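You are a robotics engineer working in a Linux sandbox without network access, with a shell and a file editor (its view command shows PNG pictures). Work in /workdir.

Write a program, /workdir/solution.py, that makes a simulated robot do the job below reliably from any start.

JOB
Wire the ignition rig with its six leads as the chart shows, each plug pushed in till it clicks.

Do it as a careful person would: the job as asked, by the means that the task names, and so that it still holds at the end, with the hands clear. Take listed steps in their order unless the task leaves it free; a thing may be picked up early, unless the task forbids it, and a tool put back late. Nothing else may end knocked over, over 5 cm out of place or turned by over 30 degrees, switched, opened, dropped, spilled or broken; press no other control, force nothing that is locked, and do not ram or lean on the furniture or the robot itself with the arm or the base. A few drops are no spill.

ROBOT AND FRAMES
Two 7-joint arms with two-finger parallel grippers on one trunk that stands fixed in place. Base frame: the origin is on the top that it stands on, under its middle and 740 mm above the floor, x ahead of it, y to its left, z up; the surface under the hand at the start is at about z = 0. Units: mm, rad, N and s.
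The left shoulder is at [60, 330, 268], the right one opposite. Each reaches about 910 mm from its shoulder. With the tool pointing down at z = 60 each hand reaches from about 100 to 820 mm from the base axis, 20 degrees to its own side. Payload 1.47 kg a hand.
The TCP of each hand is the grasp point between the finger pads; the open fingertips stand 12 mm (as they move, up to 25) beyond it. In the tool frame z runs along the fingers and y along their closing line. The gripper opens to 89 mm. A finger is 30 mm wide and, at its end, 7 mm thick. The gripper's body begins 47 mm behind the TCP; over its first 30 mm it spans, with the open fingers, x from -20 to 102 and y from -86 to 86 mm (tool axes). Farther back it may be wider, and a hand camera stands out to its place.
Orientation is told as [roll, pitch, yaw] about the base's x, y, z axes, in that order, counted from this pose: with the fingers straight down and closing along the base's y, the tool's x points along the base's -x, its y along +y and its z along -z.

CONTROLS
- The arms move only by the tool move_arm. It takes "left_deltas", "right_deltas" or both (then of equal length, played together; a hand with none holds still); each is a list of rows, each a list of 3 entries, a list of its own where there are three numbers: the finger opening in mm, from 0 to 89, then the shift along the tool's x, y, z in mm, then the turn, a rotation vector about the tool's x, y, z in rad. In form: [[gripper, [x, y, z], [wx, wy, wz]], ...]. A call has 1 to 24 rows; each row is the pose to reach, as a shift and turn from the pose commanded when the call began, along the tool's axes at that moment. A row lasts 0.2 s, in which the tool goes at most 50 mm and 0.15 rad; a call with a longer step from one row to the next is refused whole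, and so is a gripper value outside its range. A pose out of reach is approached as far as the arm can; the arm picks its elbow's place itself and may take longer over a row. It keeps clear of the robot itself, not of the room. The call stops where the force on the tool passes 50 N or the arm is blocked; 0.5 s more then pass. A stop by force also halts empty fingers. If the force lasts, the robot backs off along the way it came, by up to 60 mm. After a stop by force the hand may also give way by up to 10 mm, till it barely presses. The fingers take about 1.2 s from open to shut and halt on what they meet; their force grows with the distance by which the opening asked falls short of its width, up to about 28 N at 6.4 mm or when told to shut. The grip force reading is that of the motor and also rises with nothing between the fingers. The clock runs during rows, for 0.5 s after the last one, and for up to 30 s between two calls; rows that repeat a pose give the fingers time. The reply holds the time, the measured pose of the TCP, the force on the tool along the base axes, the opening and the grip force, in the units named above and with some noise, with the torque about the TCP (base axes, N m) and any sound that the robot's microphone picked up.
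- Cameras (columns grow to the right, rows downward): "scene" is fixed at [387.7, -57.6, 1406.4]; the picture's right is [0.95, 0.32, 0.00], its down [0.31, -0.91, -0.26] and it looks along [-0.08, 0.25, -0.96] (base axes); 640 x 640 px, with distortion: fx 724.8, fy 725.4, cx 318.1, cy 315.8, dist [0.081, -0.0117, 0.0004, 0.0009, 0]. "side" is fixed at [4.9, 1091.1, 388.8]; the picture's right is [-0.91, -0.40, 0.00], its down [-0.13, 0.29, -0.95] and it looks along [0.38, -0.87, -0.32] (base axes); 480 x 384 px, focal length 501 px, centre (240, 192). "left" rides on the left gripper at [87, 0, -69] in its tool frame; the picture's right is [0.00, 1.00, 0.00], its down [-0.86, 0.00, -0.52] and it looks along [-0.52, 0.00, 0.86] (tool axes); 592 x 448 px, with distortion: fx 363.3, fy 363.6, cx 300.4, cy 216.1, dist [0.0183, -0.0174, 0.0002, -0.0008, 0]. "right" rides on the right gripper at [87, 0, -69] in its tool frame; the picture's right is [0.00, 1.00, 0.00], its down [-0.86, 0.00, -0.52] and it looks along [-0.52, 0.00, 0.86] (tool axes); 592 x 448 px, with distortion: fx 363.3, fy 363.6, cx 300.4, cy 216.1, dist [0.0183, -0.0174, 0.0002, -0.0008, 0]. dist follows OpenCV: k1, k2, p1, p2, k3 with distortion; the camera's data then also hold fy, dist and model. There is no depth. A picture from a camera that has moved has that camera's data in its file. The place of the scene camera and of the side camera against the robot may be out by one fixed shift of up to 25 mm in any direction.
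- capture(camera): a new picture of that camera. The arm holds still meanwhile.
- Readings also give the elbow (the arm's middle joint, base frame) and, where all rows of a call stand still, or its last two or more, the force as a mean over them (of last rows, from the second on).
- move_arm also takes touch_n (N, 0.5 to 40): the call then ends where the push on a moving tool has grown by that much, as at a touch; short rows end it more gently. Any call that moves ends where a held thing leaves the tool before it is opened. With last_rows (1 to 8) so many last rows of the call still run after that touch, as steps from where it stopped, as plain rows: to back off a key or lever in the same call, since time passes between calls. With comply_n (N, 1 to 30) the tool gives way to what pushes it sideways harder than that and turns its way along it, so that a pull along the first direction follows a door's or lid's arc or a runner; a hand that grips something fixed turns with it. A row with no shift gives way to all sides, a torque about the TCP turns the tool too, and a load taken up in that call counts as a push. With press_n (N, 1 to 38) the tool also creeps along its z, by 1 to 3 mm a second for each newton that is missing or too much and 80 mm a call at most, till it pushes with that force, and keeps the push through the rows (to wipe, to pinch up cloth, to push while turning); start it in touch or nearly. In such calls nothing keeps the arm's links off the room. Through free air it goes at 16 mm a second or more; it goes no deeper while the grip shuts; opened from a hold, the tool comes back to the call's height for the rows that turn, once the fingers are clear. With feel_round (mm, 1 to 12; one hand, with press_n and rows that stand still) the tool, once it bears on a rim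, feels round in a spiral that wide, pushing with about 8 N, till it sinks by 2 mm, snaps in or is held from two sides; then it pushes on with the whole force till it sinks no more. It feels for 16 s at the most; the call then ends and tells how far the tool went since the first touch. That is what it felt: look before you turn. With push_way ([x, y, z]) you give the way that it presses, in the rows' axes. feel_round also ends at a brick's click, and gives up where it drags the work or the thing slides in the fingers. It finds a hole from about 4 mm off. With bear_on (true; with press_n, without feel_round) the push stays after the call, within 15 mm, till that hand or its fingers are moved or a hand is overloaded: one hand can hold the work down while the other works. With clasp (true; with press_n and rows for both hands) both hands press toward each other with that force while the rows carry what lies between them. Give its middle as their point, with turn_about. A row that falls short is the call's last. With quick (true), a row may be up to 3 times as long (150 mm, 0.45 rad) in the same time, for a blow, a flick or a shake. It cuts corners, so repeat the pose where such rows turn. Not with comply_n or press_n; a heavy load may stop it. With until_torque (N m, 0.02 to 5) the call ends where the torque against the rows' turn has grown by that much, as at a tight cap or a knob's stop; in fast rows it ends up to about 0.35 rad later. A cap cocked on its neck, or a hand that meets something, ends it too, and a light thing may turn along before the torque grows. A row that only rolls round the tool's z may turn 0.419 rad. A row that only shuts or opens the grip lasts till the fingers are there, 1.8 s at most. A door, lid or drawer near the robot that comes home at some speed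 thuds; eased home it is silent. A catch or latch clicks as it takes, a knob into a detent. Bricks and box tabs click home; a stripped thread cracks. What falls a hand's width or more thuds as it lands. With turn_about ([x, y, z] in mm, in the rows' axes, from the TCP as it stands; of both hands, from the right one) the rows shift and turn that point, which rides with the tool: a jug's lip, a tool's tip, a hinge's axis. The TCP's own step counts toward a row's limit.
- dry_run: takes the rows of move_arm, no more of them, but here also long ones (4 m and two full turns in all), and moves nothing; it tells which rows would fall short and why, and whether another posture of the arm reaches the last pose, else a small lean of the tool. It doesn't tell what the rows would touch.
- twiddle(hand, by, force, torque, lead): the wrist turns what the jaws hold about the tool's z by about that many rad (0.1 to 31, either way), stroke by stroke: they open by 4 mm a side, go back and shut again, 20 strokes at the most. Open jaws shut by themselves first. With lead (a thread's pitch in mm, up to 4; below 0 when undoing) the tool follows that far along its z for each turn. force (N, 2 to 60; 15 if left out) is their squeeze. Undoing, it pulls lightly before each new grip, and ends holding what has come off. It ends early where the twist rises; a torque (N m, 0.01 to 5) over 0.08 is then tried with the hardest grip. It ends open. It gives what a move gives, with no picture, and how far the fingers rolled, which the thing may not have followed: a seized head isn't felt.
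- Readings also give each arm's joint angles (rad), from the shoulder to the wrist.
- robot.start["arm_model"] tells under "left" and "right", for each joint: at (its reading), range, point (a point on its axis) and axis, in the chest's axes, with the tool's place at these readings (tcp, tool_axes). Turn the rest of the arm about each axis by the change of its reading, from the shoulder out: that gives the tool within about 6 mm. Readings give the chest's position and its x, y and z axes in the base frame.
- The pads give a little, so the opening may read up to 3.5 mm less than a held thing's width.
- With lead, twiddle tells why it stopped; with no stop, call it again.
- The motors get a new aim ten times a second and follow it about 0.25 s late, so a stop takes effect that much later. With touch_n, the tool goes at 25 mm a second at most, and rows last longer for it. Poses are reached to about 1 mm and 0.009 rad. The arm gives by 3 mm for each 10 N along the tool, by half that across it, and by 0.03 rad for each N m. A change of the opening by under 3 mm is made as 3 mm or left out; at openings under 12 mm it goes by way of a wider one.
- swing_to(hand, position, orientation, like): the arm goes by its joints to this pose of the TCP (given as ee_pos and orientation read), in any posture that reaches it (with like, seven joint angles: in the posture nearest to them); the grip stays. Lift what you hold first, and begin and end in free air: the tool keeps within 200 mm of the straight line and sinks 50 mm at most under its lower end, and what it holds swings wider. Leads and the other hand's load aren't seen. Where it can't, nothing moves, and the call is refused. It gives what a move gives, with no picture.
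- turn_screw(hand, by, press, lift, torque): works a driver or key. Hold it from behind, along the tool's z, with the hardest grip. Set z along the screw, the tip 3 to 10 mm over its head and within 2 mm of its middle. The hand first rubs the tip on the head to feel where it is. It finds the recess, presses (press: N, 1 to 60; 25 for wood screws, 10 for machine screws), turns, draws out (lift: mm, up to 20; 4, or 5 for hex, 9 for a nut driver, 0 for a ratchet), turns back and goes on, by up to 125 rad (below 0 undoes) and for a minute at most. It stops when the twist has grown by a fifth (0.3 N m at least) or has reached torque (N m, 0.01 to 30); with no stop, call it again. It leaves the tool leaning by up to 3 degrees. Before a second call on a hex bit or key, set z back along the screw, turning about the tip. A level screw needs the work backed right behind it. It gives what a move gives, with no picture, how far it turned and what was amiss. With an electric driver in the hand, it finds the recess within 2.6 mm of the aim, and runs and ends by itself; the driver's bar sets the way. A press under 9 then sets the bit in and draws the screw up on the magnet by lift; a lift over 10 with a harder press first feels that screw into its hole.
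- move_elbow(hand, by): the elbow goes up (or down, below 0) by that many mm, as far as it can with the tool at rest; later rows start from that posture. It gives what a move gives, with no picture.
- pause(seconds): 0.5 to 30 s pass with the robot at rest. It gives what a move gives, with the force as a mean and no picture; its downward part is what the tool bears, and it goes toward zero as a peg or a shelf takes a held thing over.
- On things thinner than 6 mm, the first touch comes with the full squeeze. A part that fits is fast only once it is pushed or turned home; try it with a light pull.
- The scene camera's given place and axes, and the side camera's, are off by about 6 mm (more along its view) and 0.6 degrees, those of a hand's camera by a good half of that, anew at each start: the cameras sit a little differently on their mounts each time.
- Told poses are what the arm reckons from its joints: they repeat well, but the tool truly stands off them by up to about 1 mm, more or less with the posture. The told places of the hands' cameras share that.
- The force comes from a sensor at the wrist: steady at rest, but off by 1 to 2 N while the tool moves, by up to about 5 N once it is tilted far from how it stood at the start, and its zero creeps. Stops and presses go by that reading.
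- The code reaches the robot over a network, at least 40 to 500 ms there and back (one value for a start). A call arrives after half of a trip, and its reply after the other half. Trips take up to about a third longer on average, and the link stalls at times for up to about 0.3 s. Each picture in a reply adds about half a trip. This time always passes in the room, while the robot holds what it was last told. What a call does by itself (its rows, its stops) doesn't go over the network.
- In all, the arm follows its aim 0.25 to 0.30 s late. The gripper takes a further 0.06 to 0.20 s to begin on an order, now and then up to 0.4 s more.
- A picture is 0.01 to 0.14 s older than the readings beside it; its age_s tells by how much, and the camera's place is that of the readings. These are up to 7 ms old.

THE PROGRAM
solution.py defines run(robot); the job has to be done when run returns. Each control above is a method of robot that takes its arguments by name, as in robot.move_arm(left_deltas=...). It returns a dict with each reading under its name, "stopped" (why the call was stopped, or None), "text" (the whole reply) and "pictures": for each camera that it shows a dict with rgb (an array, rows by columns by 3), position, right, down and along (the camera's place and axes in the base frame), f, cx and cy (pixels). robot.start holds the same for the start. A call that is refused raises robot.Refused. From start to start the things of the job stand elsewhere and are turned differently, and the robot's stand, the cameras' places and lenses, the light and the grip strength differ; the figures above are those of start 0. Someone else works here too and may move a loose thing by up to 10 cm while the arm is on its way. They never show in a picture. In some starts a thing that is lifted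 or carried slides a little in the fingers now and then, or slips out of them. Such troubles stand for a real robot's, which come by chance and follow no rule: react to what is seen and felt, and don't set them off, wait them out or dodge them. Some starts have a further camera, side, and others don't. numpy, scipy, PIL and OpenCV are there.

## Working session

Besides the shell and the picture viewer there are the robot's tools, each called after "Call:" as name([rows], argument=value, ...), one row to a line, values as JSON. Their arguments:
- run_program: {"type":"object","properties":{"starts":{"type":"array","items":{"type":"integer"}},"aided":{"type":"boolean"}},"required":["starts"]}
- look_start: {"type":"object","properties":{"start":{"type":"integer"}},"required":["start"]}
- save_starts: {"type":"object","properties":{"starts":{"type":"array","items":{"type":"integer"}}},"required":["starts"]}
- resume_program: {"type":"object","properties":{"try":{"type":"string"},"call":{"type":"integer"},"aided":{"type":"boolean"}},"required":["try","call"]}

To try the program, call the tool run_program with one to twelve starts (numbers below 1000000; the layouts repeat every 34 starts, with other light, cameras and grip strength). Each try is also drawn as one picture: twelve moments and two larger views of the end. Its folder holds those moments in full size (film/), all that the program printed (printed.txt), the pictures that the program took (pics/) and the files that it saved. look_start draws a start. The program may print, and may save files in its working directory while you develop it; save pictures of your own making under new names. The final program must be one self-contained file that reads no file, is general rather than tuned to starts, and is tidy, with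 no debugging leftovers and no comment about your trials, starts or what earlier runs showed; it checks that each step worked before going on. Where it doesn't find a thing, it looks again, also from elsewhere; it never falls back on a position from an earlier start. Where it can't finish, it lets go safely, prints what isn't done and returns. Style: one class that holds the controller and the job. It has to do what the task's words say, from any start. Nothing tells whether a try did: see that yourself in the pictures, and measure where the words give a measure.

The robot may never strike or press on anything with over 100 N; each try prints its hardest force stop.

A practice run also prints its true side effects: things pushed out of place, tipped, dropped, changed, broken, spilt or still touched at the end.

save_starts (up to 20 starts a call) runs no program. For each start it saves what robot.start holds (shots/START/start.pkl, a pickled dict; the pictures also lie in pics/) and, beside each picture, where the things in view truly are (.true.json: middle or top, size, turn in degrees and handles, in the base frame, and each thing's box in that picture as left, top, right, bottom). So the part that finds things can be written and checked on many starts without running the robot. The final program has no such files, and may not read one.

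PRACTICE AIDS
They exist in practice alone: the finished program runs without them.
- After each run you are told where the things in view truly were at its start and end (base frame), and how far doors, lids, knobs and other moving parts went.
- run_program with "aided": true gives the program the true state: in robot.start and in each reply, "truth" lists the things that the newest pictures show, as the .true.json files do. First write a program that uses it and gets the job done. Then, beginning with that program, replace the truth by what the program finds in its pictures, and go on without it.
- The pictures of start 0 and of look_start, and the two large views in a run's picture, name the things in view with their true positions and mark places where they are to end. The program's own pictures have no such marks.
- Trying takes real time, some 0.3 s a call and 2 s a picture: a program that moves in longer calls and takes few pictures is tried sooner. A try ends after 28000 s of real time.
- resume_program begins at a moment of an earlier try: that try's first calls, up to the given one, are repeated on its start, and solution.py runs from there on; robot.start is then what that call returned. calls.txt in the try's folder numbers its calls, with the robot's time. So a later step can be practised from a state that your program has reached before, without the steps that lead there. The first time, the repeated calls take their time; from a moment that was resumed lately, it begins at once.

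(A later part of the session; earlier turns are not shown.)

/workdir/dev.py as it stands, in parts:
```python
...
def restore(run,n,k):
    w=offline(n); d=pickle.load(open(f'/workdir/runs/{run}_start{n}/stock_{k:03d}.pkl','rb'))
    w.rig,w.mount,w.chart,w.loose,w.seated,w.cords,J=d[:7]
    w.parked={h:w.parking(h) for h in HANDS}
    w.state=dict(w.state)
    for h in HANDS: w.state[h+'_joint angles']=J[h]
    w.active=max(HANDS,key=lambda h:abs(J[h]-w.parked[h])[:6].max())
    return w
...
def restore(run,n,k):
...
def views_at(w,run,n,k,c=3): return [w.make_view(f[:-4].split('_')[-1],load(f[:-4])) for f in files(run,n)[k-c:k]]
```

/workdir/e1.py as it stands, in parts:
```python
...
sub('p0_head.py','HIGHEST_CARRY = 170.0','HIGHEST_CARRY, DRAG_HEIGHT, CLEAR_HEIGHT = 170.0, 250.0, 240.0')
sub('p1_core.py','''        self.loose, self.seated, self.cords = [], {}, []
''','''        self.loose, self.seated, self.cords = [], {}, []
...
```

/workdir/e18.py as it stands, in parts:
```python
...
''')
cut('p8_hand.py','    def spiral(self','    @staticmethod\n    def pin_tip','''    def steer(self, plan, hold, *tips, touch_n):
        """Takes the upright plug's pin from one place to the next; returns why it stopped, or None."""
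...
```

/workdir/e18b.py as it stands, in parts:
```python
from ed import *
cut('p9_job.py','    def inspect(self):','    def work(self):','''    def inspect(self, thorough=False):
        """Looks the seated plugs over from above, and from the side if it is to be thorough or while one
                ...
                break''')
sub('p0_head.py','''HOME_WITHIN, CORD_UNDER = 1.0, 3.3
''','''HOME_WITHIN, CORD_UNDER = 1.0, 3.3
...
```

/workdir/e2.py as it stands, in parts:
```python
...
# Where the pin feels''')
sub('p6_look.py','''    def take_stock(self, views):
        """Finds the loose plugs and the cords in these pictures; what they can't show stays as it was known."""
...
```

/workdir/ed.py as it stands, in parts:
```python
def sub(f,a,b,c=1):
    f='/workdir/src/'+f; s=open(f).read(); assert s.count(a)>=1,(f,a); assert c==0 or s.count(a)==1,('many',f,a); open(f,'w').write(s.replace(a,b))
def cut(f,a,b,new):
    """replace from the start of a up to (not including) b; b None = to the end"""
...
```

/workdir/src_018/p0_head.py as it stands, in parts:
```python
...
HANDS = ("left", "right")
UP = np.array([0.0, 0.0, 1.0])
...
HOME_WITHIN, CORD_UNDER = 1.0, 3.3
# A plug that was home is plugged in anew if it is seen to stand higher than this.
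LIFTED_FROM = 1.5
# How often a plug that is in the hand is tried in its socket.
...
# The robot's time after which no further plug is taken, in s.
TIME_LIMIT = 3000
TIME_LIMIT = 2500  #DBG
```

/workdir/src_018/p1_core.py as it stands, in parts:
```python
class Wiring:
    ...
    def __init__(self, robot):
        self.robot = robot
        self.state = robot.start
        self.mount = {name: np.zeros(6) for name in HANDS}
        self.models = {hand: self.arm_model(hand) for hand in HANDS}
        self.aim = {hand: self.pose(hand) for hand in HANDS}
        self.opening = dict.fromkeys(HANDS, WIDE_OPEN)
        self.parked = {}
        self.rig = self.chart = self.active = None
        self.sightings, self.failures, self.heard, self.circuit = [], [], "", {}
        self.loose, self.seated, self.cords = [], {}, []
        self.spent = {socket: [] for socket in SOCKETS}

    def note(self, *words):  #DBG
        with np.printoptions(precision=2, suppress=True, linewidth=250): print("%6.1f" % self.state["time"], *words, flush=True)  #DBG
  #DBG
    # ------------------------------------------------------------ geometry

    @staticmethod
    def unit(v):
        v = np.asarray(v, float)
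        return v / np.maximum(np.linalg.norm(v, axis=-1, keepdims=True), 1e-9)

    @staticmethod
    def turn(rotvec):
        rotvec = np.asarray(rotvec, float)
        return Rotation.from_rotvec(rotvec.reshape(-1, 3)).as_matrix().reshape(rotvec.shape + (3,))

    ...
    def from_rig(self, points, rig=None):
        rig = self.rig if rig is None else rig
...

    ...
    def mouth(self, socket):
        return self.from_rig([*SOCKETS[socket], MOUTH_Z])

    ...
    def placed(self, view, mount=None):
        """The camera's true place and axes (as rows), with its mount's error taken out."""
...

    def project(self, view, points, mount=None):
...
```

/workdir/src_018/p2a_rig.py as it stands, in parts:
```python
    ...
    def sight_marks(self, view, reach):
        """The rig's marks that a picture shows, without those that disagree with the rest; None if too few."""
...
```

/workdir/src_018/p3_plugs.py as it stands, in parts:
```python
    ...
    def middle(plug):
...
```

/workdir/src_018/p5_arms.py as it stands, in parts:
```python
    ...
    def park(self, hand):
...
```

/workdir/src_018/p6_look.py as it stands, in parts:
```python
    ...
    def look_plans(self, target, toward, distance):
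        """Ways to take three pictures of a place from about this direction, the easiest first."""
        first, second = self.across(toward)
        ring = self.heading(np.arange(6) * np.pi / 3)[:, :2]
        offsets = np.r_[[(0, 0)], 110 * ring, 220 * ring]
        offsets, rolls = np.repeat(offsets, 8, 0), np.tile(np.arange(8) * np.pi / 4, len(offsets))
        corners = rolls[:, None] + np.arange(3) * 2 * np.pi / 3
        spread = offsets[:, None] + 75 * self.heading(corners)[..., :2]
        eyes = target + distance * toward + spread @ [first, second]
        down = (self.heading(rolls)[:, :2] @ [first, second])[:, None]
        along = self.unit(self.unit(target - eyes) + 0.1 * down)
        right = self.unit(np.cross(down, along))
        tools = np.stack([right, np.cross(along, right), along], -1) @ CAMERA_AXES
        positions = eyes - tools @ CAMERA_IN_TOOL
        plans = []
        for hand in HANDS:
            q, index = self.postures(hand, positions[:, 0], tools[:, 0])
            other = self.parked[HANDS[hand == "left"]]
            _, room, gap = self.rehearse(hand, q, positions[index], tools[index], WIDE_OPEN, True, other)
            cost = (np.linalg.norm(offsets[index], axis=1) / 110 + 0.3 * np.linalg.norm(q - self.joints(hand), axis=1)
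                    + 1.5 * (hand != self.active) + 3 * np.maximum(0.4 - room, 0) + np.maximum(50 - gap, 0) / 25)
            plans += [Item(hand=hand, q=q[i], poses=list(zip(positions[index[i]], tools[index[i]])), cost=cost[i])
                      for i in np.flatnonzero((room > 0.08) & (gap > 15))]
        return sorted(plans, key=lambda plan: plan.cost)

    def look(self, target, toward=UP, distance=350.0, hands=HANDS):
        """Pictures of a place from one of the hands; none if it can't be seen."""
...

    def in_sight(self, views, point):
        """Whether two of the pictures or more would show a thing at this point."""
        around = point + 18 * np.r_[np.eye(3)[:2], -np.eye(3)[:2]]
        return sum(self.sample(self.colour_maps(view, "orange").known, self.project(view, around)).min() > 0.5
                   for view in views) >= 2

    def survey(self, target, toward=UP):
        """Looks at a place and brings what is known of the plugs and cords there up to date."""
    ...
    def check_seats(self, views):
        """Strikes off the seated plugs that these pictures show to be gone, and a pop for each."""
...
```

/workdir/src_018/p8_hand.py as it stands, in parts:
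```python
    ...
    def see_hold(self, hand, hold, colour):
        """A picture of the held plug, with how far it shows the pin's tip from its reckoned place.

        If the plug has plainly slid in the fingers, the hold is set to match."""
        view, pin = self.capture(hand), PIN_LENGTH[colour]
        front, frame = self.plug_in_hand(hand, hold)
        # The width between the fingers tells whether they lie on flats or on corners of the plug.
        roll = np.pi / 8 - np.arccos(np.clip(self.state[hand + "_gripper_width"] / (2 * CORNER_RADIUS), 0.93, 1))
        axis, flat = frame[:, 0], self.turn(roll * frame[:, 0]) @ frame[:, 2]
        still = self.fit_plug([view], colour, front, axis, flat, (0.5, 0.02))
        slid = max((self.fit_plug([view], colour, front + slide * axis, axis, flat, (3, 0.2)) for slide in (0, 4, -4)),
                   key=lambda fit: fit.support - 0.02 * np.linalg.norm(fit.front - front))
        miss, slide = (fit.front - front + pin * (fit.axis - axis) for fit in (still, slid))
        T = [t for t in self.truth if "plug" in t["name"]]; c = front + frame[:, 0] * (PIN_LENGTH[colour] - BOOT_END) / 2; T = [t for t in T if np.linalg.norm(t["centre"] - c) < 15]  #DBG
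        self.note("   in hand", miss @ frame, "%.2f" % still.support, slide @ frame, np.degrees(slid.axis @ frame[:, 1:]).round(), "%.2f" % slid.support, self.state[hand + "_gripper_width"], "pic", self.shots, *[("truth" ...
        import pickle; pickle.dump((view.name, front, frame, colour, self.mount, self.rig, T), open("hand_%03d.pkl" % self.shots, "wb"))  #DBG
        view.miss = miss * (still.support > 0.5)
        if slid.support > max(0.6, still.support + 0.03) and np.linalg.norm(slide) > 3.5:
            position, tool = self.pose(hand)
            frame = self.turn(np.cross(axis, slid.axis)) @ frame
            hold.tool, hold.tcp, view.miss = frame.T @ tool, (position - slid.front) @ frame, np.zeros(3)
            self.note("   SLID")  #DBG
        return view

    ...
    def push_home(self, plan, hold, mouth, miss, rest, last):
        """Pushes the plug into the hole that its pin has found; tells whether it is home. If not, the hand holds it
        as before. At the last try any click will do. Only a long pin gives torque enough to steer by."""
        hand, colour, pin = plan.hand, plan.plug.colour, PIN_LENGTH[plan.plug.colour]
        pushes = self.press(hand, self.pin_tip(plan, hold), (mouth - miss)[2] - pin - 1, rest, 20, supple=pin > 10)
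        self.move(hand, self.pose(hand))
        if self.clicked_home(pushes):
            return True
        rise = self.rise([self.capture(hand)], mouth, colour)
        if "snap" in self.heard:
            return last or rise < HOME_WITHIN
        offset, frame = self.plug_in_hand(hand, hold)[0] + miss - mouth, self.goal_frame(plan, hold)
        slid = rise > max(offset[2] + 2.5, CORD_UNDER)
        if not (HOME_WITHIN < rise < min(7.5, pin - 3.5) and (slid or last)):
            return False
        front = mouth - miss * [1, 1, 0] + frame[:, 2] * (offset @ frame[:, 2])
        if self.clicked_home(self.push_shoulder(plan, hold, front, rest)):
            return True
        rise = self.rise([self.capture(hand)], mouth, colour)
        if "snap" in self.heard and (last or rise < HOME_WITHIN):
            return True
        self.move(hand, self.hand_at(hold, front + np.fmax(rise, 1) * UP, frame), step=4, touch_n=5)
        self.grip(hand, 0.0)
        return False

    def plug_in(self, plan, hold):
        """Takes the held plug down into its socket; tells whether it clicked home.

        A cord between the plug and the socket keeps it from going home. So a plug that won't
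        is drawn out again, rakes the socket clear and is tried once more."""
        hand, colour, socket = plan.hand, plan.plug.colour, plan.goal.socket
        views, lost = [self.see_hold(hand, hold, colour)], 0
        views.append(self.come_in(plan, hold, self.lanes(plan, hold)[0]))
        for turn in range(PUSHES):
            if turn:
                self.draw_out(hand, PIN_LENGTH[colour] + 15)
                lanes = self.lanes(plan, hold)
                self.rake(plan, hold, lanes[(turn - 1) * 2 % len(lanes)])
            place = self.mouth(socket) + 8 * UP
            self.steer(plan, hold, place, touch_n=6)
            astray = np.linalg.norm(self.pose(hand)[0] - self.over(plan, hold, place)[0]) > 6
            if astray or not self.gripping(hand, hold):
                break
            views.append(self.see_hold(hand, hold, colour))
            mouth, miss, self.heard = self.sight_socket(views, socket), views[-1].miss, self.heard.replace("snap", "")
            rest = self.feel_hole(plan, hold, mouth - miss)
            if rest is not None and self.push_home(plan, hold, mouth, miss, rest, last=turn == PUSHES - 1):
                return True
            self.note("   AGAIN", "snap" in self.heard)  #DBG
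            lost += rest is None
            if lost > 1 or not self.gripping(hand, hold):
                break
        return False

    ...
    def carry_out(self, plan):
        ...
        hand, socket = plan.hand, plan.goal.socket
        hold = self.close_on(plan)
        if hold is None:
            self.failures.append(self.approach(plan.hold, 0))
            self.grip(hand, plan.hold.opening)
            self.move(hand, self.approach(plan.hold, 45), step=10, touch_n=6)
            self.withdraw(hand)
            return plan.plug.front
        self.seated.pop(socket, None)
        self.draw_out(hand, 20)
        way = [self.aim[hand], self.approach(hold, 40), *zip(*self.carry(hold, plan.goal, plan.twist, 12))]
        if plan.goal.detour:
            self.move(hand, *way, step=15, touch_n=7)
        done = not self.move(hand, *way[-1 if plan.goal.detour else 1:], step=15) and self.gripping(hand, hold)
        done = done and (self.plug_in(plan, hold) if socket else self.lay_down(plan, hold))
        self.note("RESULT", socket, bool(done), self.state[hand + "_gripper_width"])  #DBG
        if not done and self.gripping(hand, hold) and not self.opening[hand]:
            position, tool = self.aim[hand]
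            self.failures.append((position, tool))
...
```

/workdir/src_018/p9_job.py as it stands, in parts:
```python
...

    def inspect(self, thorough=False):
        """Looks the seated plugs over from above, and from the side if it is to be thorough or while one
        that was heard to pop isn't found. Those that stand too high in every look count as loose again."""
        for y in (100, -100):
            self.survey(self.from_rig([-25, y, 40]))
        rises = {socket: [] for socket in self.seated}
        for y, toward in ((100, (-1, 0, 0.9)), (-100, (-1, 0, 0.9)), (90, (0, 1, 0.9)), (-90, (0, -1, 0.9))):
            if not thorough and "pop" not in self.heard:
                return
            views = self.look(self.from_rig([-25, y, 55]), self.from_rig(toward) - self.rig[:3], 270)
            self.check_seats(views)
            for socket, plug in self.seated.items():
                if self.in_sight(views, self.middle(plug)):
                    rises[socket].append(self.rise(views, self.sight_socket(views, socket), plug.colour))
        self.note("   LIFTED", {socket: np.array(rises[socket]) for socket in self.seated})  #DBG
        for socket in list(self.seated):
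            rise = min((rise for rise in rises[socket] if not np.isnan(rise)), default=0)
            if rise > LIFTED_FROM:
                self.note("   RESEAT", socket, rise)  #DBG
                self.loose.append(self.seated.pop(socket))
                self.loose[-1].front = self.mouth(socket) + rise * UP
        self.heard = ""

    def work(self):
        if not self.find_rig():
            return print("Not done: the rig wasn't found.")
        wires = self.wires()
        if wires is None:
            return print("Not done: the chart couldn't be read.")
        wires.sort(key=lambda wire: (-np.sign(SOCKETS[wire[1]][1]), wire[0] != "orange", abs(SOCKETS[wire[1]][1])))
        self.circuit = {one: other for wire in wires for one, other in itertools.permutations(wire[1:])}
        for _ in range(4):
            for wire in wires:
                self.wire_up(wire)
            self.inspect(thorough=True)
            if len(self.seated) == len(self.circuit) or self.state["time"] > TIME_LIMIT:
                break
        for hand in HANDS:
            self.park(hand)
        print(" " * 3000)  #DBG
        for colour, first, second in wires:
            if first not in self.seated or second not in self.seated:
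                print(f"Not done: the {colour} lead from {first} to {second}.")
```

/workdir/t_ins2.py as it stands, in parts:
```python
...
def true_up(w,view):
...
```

```bash
cd /workdir; cat > e20.py <<'EOF'
from ed import *
cut('p9_job.py','    def inspect(self, thorough=False):','    def work(self):','''    def inspect(self, thorough=False):
        """Looks the seated plugs over from above, and from the side if it is to be thorough or while one
        that was heard to pop isn't found. Those that stand too high in every look count as loose again."""
        expected, self.heard = len(self.seated) - self.heard.count("pop"), ""
        for y in (100, -100):
            self.survey(self.from_rig([-25, y, 40]))
        rises = {socket: [] for socket in self.seated}
        for y, toward in ((100, (-1, 0, 0.9)), (-100, (-1, 0, 0.9)), (90, (0, 1, 0.9)), (-90, (0, -1, 0.9))):
            if not thorough and len(self.seated) <= expected:
                return
            views = self.look(self.from_rig([-25, y, 55]), self.from_rig(toward) - self.rig[:3], 270)
            views = [view for view in views if self.true_up(view)]
            self.check_seats(views)
            for socket, plug in self.seated.items():
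                if self.in_sight(views, self.middle(plug)):
                    rises[socket].append(self.rise(views, plug.front, plug.colour))
        self.note("   LIFTED", self.doubtful, {socket: np.array(rises[socket]) for socket in self.seated})  #DBG
        for socket in list(self.seated):
            limit, unseen = (HOME_WITHIN, LIFTED_FROM) if socket in self.doubtful else (LIFTED_FROM, 0)
            rise = min((rise for rise in rises[socket] if not np.isnan(rise)), default=unseen)
            if rise > limit:
                self.note("   RESEAT", socket, rise)  #DBG
                self.loose.append(self.seated.pop(socket))
                self.loose[-1].front = self.mouth(socket) + rise * UP

''')
sub('p9_job.py','''            if len(self.seated) == len(self.circuit) or self.state["time"] > TIME_LIMIT:
                break
        for hand in HANDS:
            self.park(hand)
''','''            for hand in HANDS:
                self.park(hand)
            done = len(self.seated) == len(self.circuit) and "pop" not in self.heard
            if done or self.state["time"] > TIME_LIMIT:
                break
''')
sub('p6_look.py','''    def in_sight(self, views, point):''','''    def true_up(self, view):
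        """Corrects the place and axes of one picture by the rig's marks in it; tells whether there were enough."""
        seen, mount, scale = self.sight_marks(view, 4), self.mount[view.name], np.repeat([1.2, 0.004], 3)
        if seen is None or len(seen.places) < 3:
            return False

        def misses(x):
            errors = self.project(view, self.from_rig(seen.places), mount + x * scale) - seen.pixels
            return np.r_[errors.ravel() / 0.3, x]

        eye, axes = self.placed(view, mount + scale * least_squares(misses, np.zeros(6), loss="cauchy").x)
        view.told_axes = self.turn(mount[3:]) @ axes
        view.told_eye = eye - mount[:3] @ view.told_axes
        return True

    def in_sight(self, views, point):''')
sub('p0_head.py','LIFTED_FROM = 1.5','LIFTED_FROM = 1.8')
sub('p0_head.py','TIME_LIMIT = 3000','TIME_LIMIT = 5000')
sub('p0_head.py','TIME_LIMIT = 2500','TIME_LIMIT = 2800')
sub('p1_core.py','self.loose, self.seated, self.cords = [], {}, []','self.loose, self.seated, self.doubtful, self.cords = [], {}, set(), []')
sub('p8_hand.py','''    @staticmethod
    def pin_tip(''','''    def may_stay(self, socket, rise, last):
        """Whether a plug that stayed hard has clicked and is low enough. At the last try
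        any click will do, but the plug is then marked as doubtful, for the inspection."""
        if "snap" in self.heard and last and not rise < HOME_WITHIN:
            self.doubtful.add(socket)
        return "snap" in self.heard and (last or rise < HOME_WITHIN)

    @staticmethod
    def pin_tip(''')
sub('p8_hand.py','''        """Pushes the plug into the hole that its pin has found; tells whether it is home. If not, the hand holds it
        as before. At the last try any click will do. Only a long pin gives torque enough to steer by."""''','''        """Pushes the plug into the hole that its pin has found; tells whether it is home.
        If not, the hand holds it as before. Only a long pin gives torque enough to steer by."""''')
sub('p8_hand.py','''            return last or rise < HOME_WITHIN
''','''            return self.may_stay(plan.goal.socket, rise, last)
''')
sub('p8_hand.py','''        if "snap" in self.heard and (last or rise < HOME_WITHIN):
            return True
        self.move''','''        if self.may_stay(plan.goal.socket, rise, last):
            return True
        self.move''')
sub('p8_hand.py','''        self.seated.pop(socket, None)
''','''        self.seated.pop(socket, None)
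        self.doubtful.discard(socket)
''')
sub('p8_hand.py','''        view.miss = miss * (still.support > 0.5)
''','''        view.miss, view.support = miss * (still.support > 0.5), max(still.support, slid.support)
''')
sub('p8_hand.py','''"""A picture of the held plug, with how far it shows the pin's tip from its reckoned place.
''','''"""A picture of the held plug, with how well it shows it and how far its pin's tip is from the reckoned place.
''')
sub('p8_hand.py','''            views.append(self.see_hold(hand, hold, colour))
            mouth,''','''            views.append(self.see_hold(hand, hold, colour))
            if turn and views[-1].support < 0.27:
                break
            mouth,''')
EOF
python e20.py && python build.py && python lint.py | grep -v "top$"; cat > t_i.py <<'EOF'
from dev import *
w=restore('019',85,145); it=iter([148,151,154,157]); w.note=lambda *a: print(*a) if 'LIFT' in a[0] or 'RES' in a[0] or 'GONE' in a[0] else None
w.survey=lambda *a:None; w.look=lambda *a:views_at(w,'019',85,next(it)); w.doubtful={'2'}
w.inspect(True); print(list(w.seated))
w=restore('019',85,145); w.survey=lambda *a:None; w.look=lambda *a:[]; w.inspect(True)
EOF
python t_i.py | sed 's/array//g; s/ \+/ /g'
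```

```text
2000 lines
unknown attrs []
unused methods [] unused attrs set()
unused globals []
long lines []
 LIFTED {'2'} {'B': ([ nan, 0.19, 0.04, 0. ]), '1': ([nan, nan, nan, nan]), 'A': ([1.22, 0.04, 0.24, 0.24]), '2': ([ nan, 0.86, nan, nan]), 'battery': ([1.6 , 1.45, 1.81, 1.55]), '3V': ([ nan, 0.07, 0.07]), 'C': ([ nan, 1.4 , 1.19, 0.97]), '4': ([ nan, 1.57, nan, nan]), 'D': ([0.8 , 0.67, 0.09]), '3': ([nan, nan, nan, nan]), 'switch': ([1.26, 1.22, 1.02]), 'SW': ([ nan, 0.49, 0.04])}
['B', '1', 'A', '2', 'battery', '3V', 'C', '4', 'D', '3', 'switch', 'SW']Traceback (most recent call last):
  File "/workdir/t_i.py", line 5, in <module>
    w=restore('019',85,145); w.survey=lambda *a:None; w.look=lambda *a:[]; w.inspect(True)
                                                                           ~~~~~~~~~^^^^^^
  File "src_all", line 1963, in inspect
  File "src_all", line 1129, in check_seats
  File "src_all", line 524, in fit_plug
IndexError: index -1 is out of bounds for axis 0 with size 0
```

```bash
cd /workdir; python - <<'EOF'
from ed import *
sub('p9_job.py','''            views = [view for view in views if self.true_up(view)]
''','''            views = [view for view in views if self.true_up(view)]
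            if len(views) < 2:
                continue
''')
EOF
python t_i.py | sed 's/array//g; s/ \+/ /g' | cut -c1-150; python build.py && python lint.py | grep -v "top$"; rm -rf src_020; cp -r src src_020; cat src/p2b_chart.py src/p4_cords.py
```

```text
 LIFTED {'2'} {'B': ([ nan, 0.19, 0.04, 0. ]), '1': ([nan, nan, nan, nan]), 'A': ([1.22, 0.04, 0.24, 0.24]), '2': ([ nan, 0.86, nan, nan]), 'battery':
['B', '1', 'A', '2', 'battery', '3V', 'C', '4', 'D', '3', 'switch', 'SW']
 0.0 LIFTED set() {'B': ([], dtype=float64), '1': ([], dtype=float64), 'A': ([], dtype=float64), '2': ([], dtype=float64), 'battery': ([], dtype=float
2002 lines
unknown attrs []
unused methods [] unused attrs set()
unused globals []
long lines []
    # ----------------------------------------------------------- the chart

    def chart_frame(self, chart):
        """The middle of the sheet's foot and its right, up and front, from (X, Y, yaw, lean)."""
        x, y, yaw, lean = chart
        back = self.heading(self.rig[3] + yaw)
        right, up = np.cross(back, UP), np.cos(lean) * UP + np.sin(lean) * back
        return self.from_rig([x, y, 8.0]), np.array([right, up, np.cross(right, up)])

    def on_chart(self, chart, places):
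        foot, frame = self.chart_frame(chart)
        return foot + np.asarray(places, float) @ frame[:2]

    @staticmethod
    def chart_picture(a, b):
        """The brightness of the chart's printed parts, without its wires."""
        image = np.full(a.shape, 200, np.float32)
        image[(abs(abs(a) - 163) < 32) & (abs(b - 71.5) < 29.5)] = 170
        image[(abs(a) < 105.5) & (abs(b - 71.5) < 29.5)] = 45
        for place in np.arange(-85, 86, 34):
            image[np.hypot(a - place, b - 86.5) < 4.7] = 220
            image[(abs(a - place) < 6) & (abs(b - 59) < 11)] = 150
        for place in CHART_POSTS.values():
            image[np.hypot(a - place, b - 236.5) < 25.5] = 140
            image[(abs(a - place) < 8) & (abs(b - 236.5) < 16)] = 70
        return image

    def chart_sample(self, view, chart, places):
        """The picture's brightness at these places on the sheet; nan where it doesn't show them."""
        pixels = self.project(view, self.on_chart(chart, places))
        grey = self.sample(view.rgb[..., 1], pixels, np.nan)
        return np.where(self.sample(self.colour_maps(view, "orange").known, pixels) > 0.5, grey, np.nan)

    def find_chart(self, views):
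        """The chart's pose (X, Y, yaw, lean) in the rig's frame, and how well it matches."""
        places = self.lattice([0, 150], [0, 1], [1, 0], 120, 201, 1.5)
        printed = cv2.GaussianBlur(self.chart_picture(places[..., 0], places[..., 1]), (0, 0), 1)
        wide = self.lattice([0, 150], [0, 1], [1, 0], 150, 330, 3)
        best = (0.0, None)
        for x, yaw in itertools.product(range(120, 221, 20), np.radians(np.arange(-20, 21, 5))):
            chart = np.array([x, 0, yaw, np.pi / 6])
            grey = np.float32(self.chart_sample(views[0], chart, wide))
            if np.isnan(grey).mean() < 0.7:
                grey[np.isnan(grey)] = np.nanmean(grey)
                score, cell = self.peak(cv2.matchTemplate(grey, printed[::2, ::2], cv2.TM_CCOEFF_NORMED))
                if score > best[0]:
                    best = (score, chart + 3 * cell[1] * np.array([np.sin(yaw), -np.cos(yaw), 0, 0]))
        if best[1] is None:
            return 0.0, None

        def misses(chart, blur):
            errors = []
            for view in views:
                grey = np.float32(self.chart_sample(view, chart, places))
                seen = ~np.isnan(grey)
                error = np.zeros(grey.shape, np.float32)
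                if seen.mean() > 0.2:
                    error[seen] = grey[seen] * printed[seen].mean() / grey[seen].mean() - printed[seen]
                errors.append(cv2.GaussianBlur(error, (0, 0), blur)[::2, ::2].ravel())
            return np.concatenate(errors)

        chart = best[1]
        for blur in (8, 3, 1):
            for _ in range(5):
                steps = np.diag([1, 1, 0.005, 0.005]) * blur / 2
                slopes = np.stack([misses(chart + step, blur) - misses(chart - step, blur) for step in steps], 1) / 2
                chart = chart - np.linalg.lstsq(slopes, misses(chart, blur), rcond=None)[0] @ steps
        grey = self.chart_sample(views[0], chart, places)
        seen = ~np.isnan(grey)
        return (np.corrcoef(grey[seen], printed[seen])[0, 1] if seen.mean() > 0.5 else 0.0), chart

    def read_chart(self, views, chart):
        """Which post each numbered socket is joined to, or None if the lines aren't plain."""
        def drawn(view, number, post):
            ends = np.array([[CHART_STRIP[number], 113], [CHART_POSTS[post], 173]])
            normal = self.unit((ends[1] - ends[0])[::-1] * [1, -1])
            places = np.linspace(*ends, 40)[:, None] + np.arange(-8, 8.1, 0.5)[:, None] * normal
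            grey = self.chart_sample(view, chart, places)
            grey = grey[~np.isnan(grey).any(1)]
            if len(grey) < 25:
                return 0.0
            profile = np.median(grey / np.median(grey, axis=1, keepdims=True), axis=0)
            return (profile[6:-6] - np.maximum(profile[:-12], profile[12:])).max()

        lines = {(number, post): max(drawn(view, number, post) for view in views)
                 for number in CHART_STRIP for post in CHART_POSTS}
        wires = sorted(lines, key=lines.get, reverse=True)
        plain = lines[wires[3]] > 0.05 and lines[wires[4]] < 0.5 * lines[wires[3]]
        plan = dict(wires[:4])
        return plan if plain and len(set(plan.values())) == 4 else None

    # ----------------------------------------------------------- the cords

    def cord_map(self, view, colour):
        """A picture in which the cord of a lead with plugs of this colour is bright."""
        if (colour, "cord") not in view.maps:
            rgb = cv2.GaussianBlur(view.rgb, (0, 0), 0.8)
            r, g, b = np.moveaxis(rgb, -1, 0)
            level = cv2.GaussianBlur(rgb.mean(2), (0, 0), 12) + 25
            bright = {"orange": rgb.min(2), "red": r - np.maximum(g, b), "blue": 1.3 * (b - np.maximum(r, g))}[colour]
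            view.maps[colour, "cord"] = bright, level
        return view.maps[colour, "cord"]

    def cord_evidence(self, views, colour, points, ways):
        """How clearly the pictures show a cord that runs these ways through these points, up to 1."""
        total, count = np.zeros(len(points)), np.zeros(len(points))
        for view in views:
            bright, level = self.cord_map(view, colour)
            pixels = self.project(view, points)
            width = 2.8 * view.focal[0] / np.linalg.norm(points - self.placed(view)[0], axis=1) + 1.2
            side = self.unit((self.project(view, points + ways) - pixels)[:, ::-1] * [1, -1]) * width[:, None]
            middle = self.sample(bright, pixels)
            ridge = middle - np.maximum(self.sample(bright, pixels + side), self.sample(bright, pixels - side))
            known = self.sample(self.colour_maps(view, "orange").known, pixels) > 0.5
            total += known * (middle > 0) * np.tanh(np.maximum(ridge, 0) / (0.4 * self.sample(level, pixels, 1.0)))
            count += known
        return total / np.maximum(count, 2)

    def trace_cord(self, views, plug, others, step=CORD_STEP, beam=250):
        """Follows a plug's cord through the pictures.

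        Returns, for each of the other plugs that it may lead to, an item with the two ends,
        the cord's points and a score of up to 1; the likeliest comes first.
        The plug keeps the first stretch of its cord as its tail."""
        bends = np.array([(0, 0)] + [(bend * np.cos(angle), bend * np.sin(angle))
                                     for bend, count in ((0.1, 6), (0.22, 8), (0.4, 8))
                                     for angle in np.arange(count) * 2 * np.pi / count])
        jitter = np.array(list(itertools.product((-1.2, 0, 1.2), repeat=2))) @ self.across(plug.axis)
        paths = (plug.front - BOOT_END * plug.axis + jitter)[:, None]
        ways, curls, scores = np.tile(-plug.axis, (9, 1)), np.zeros((9, 3)), np.zeros(9)
        found = {}
        for length in np.arange(step, CORD_LENGTH + 25, step):
            side = self.unit(np.cross(ways, [0.01, 0.02, 1]))
            changes = bends @ np.stack([side, np.cross(ways, side)], 1)
            turned = self.unit((ways + 0.6 * curls)[:, None] + changes).reshape(-1, 3)
            parents = np.repeat(np.arange(len(paths)), len(bends))
            points = paths[parents, -1] + step * turned
            totals = (scores[parents] + self.cord_evidence(views, plug.colour, points, turned)
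                      - 6 * (changes ** 2).sum(2).ravel() - 0.4 * np.maximum(1 - points[:, 2], 0))
            order = np.argsort(-totals)[:10 * beam]
            cells = np.round(np.c_[points[order] / 2.5, turned[order] * 3]).astype(int)
            order = order[np.sort(np.unique(cells, axis=0, return_index=True)[1])[:beam]]
            paths = np.concatenate([paths[parents[order]], points[order, None]], 1)
            ways, curls, scores = turned[order], turned[order] - ways[parents[order]], totals[order]
            if paths.shape[1] == 24:
                plug.tail = paths[0]
            for index, other in enumerate(others if length > CORD_LENGTH - 60 else ()):
                gaps = np.linalg.norm(paths[:, -1] - other.front + BOOT_END * other.axis, axis=1)
                rest = max(CORD_LENGTH - length, 0) * self.holds(self.seated.values(), other)
                gaps = np.maximum(gaps - 0.7 * rest, 0)
                strain = (0.3 * gaps + 4 * (1 - ways @ other.axis) * (rest < 20)
                          + 0.3 * max(abs(length + rest - CORD_LENGTH) - 6, 0))
                ends = (scores - strain) * step / (length + rest / 2) - (gaps > 12)
                best = np.argmax(ends)
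                if ends[best] > (found[index].score if index in found else 0.0):
                    found[index] = Item(ends=(plug, other), points=paths[best], score=float(ends[best]))
        return sorted(found.values(), key=lambda cord: -cord.score)
```

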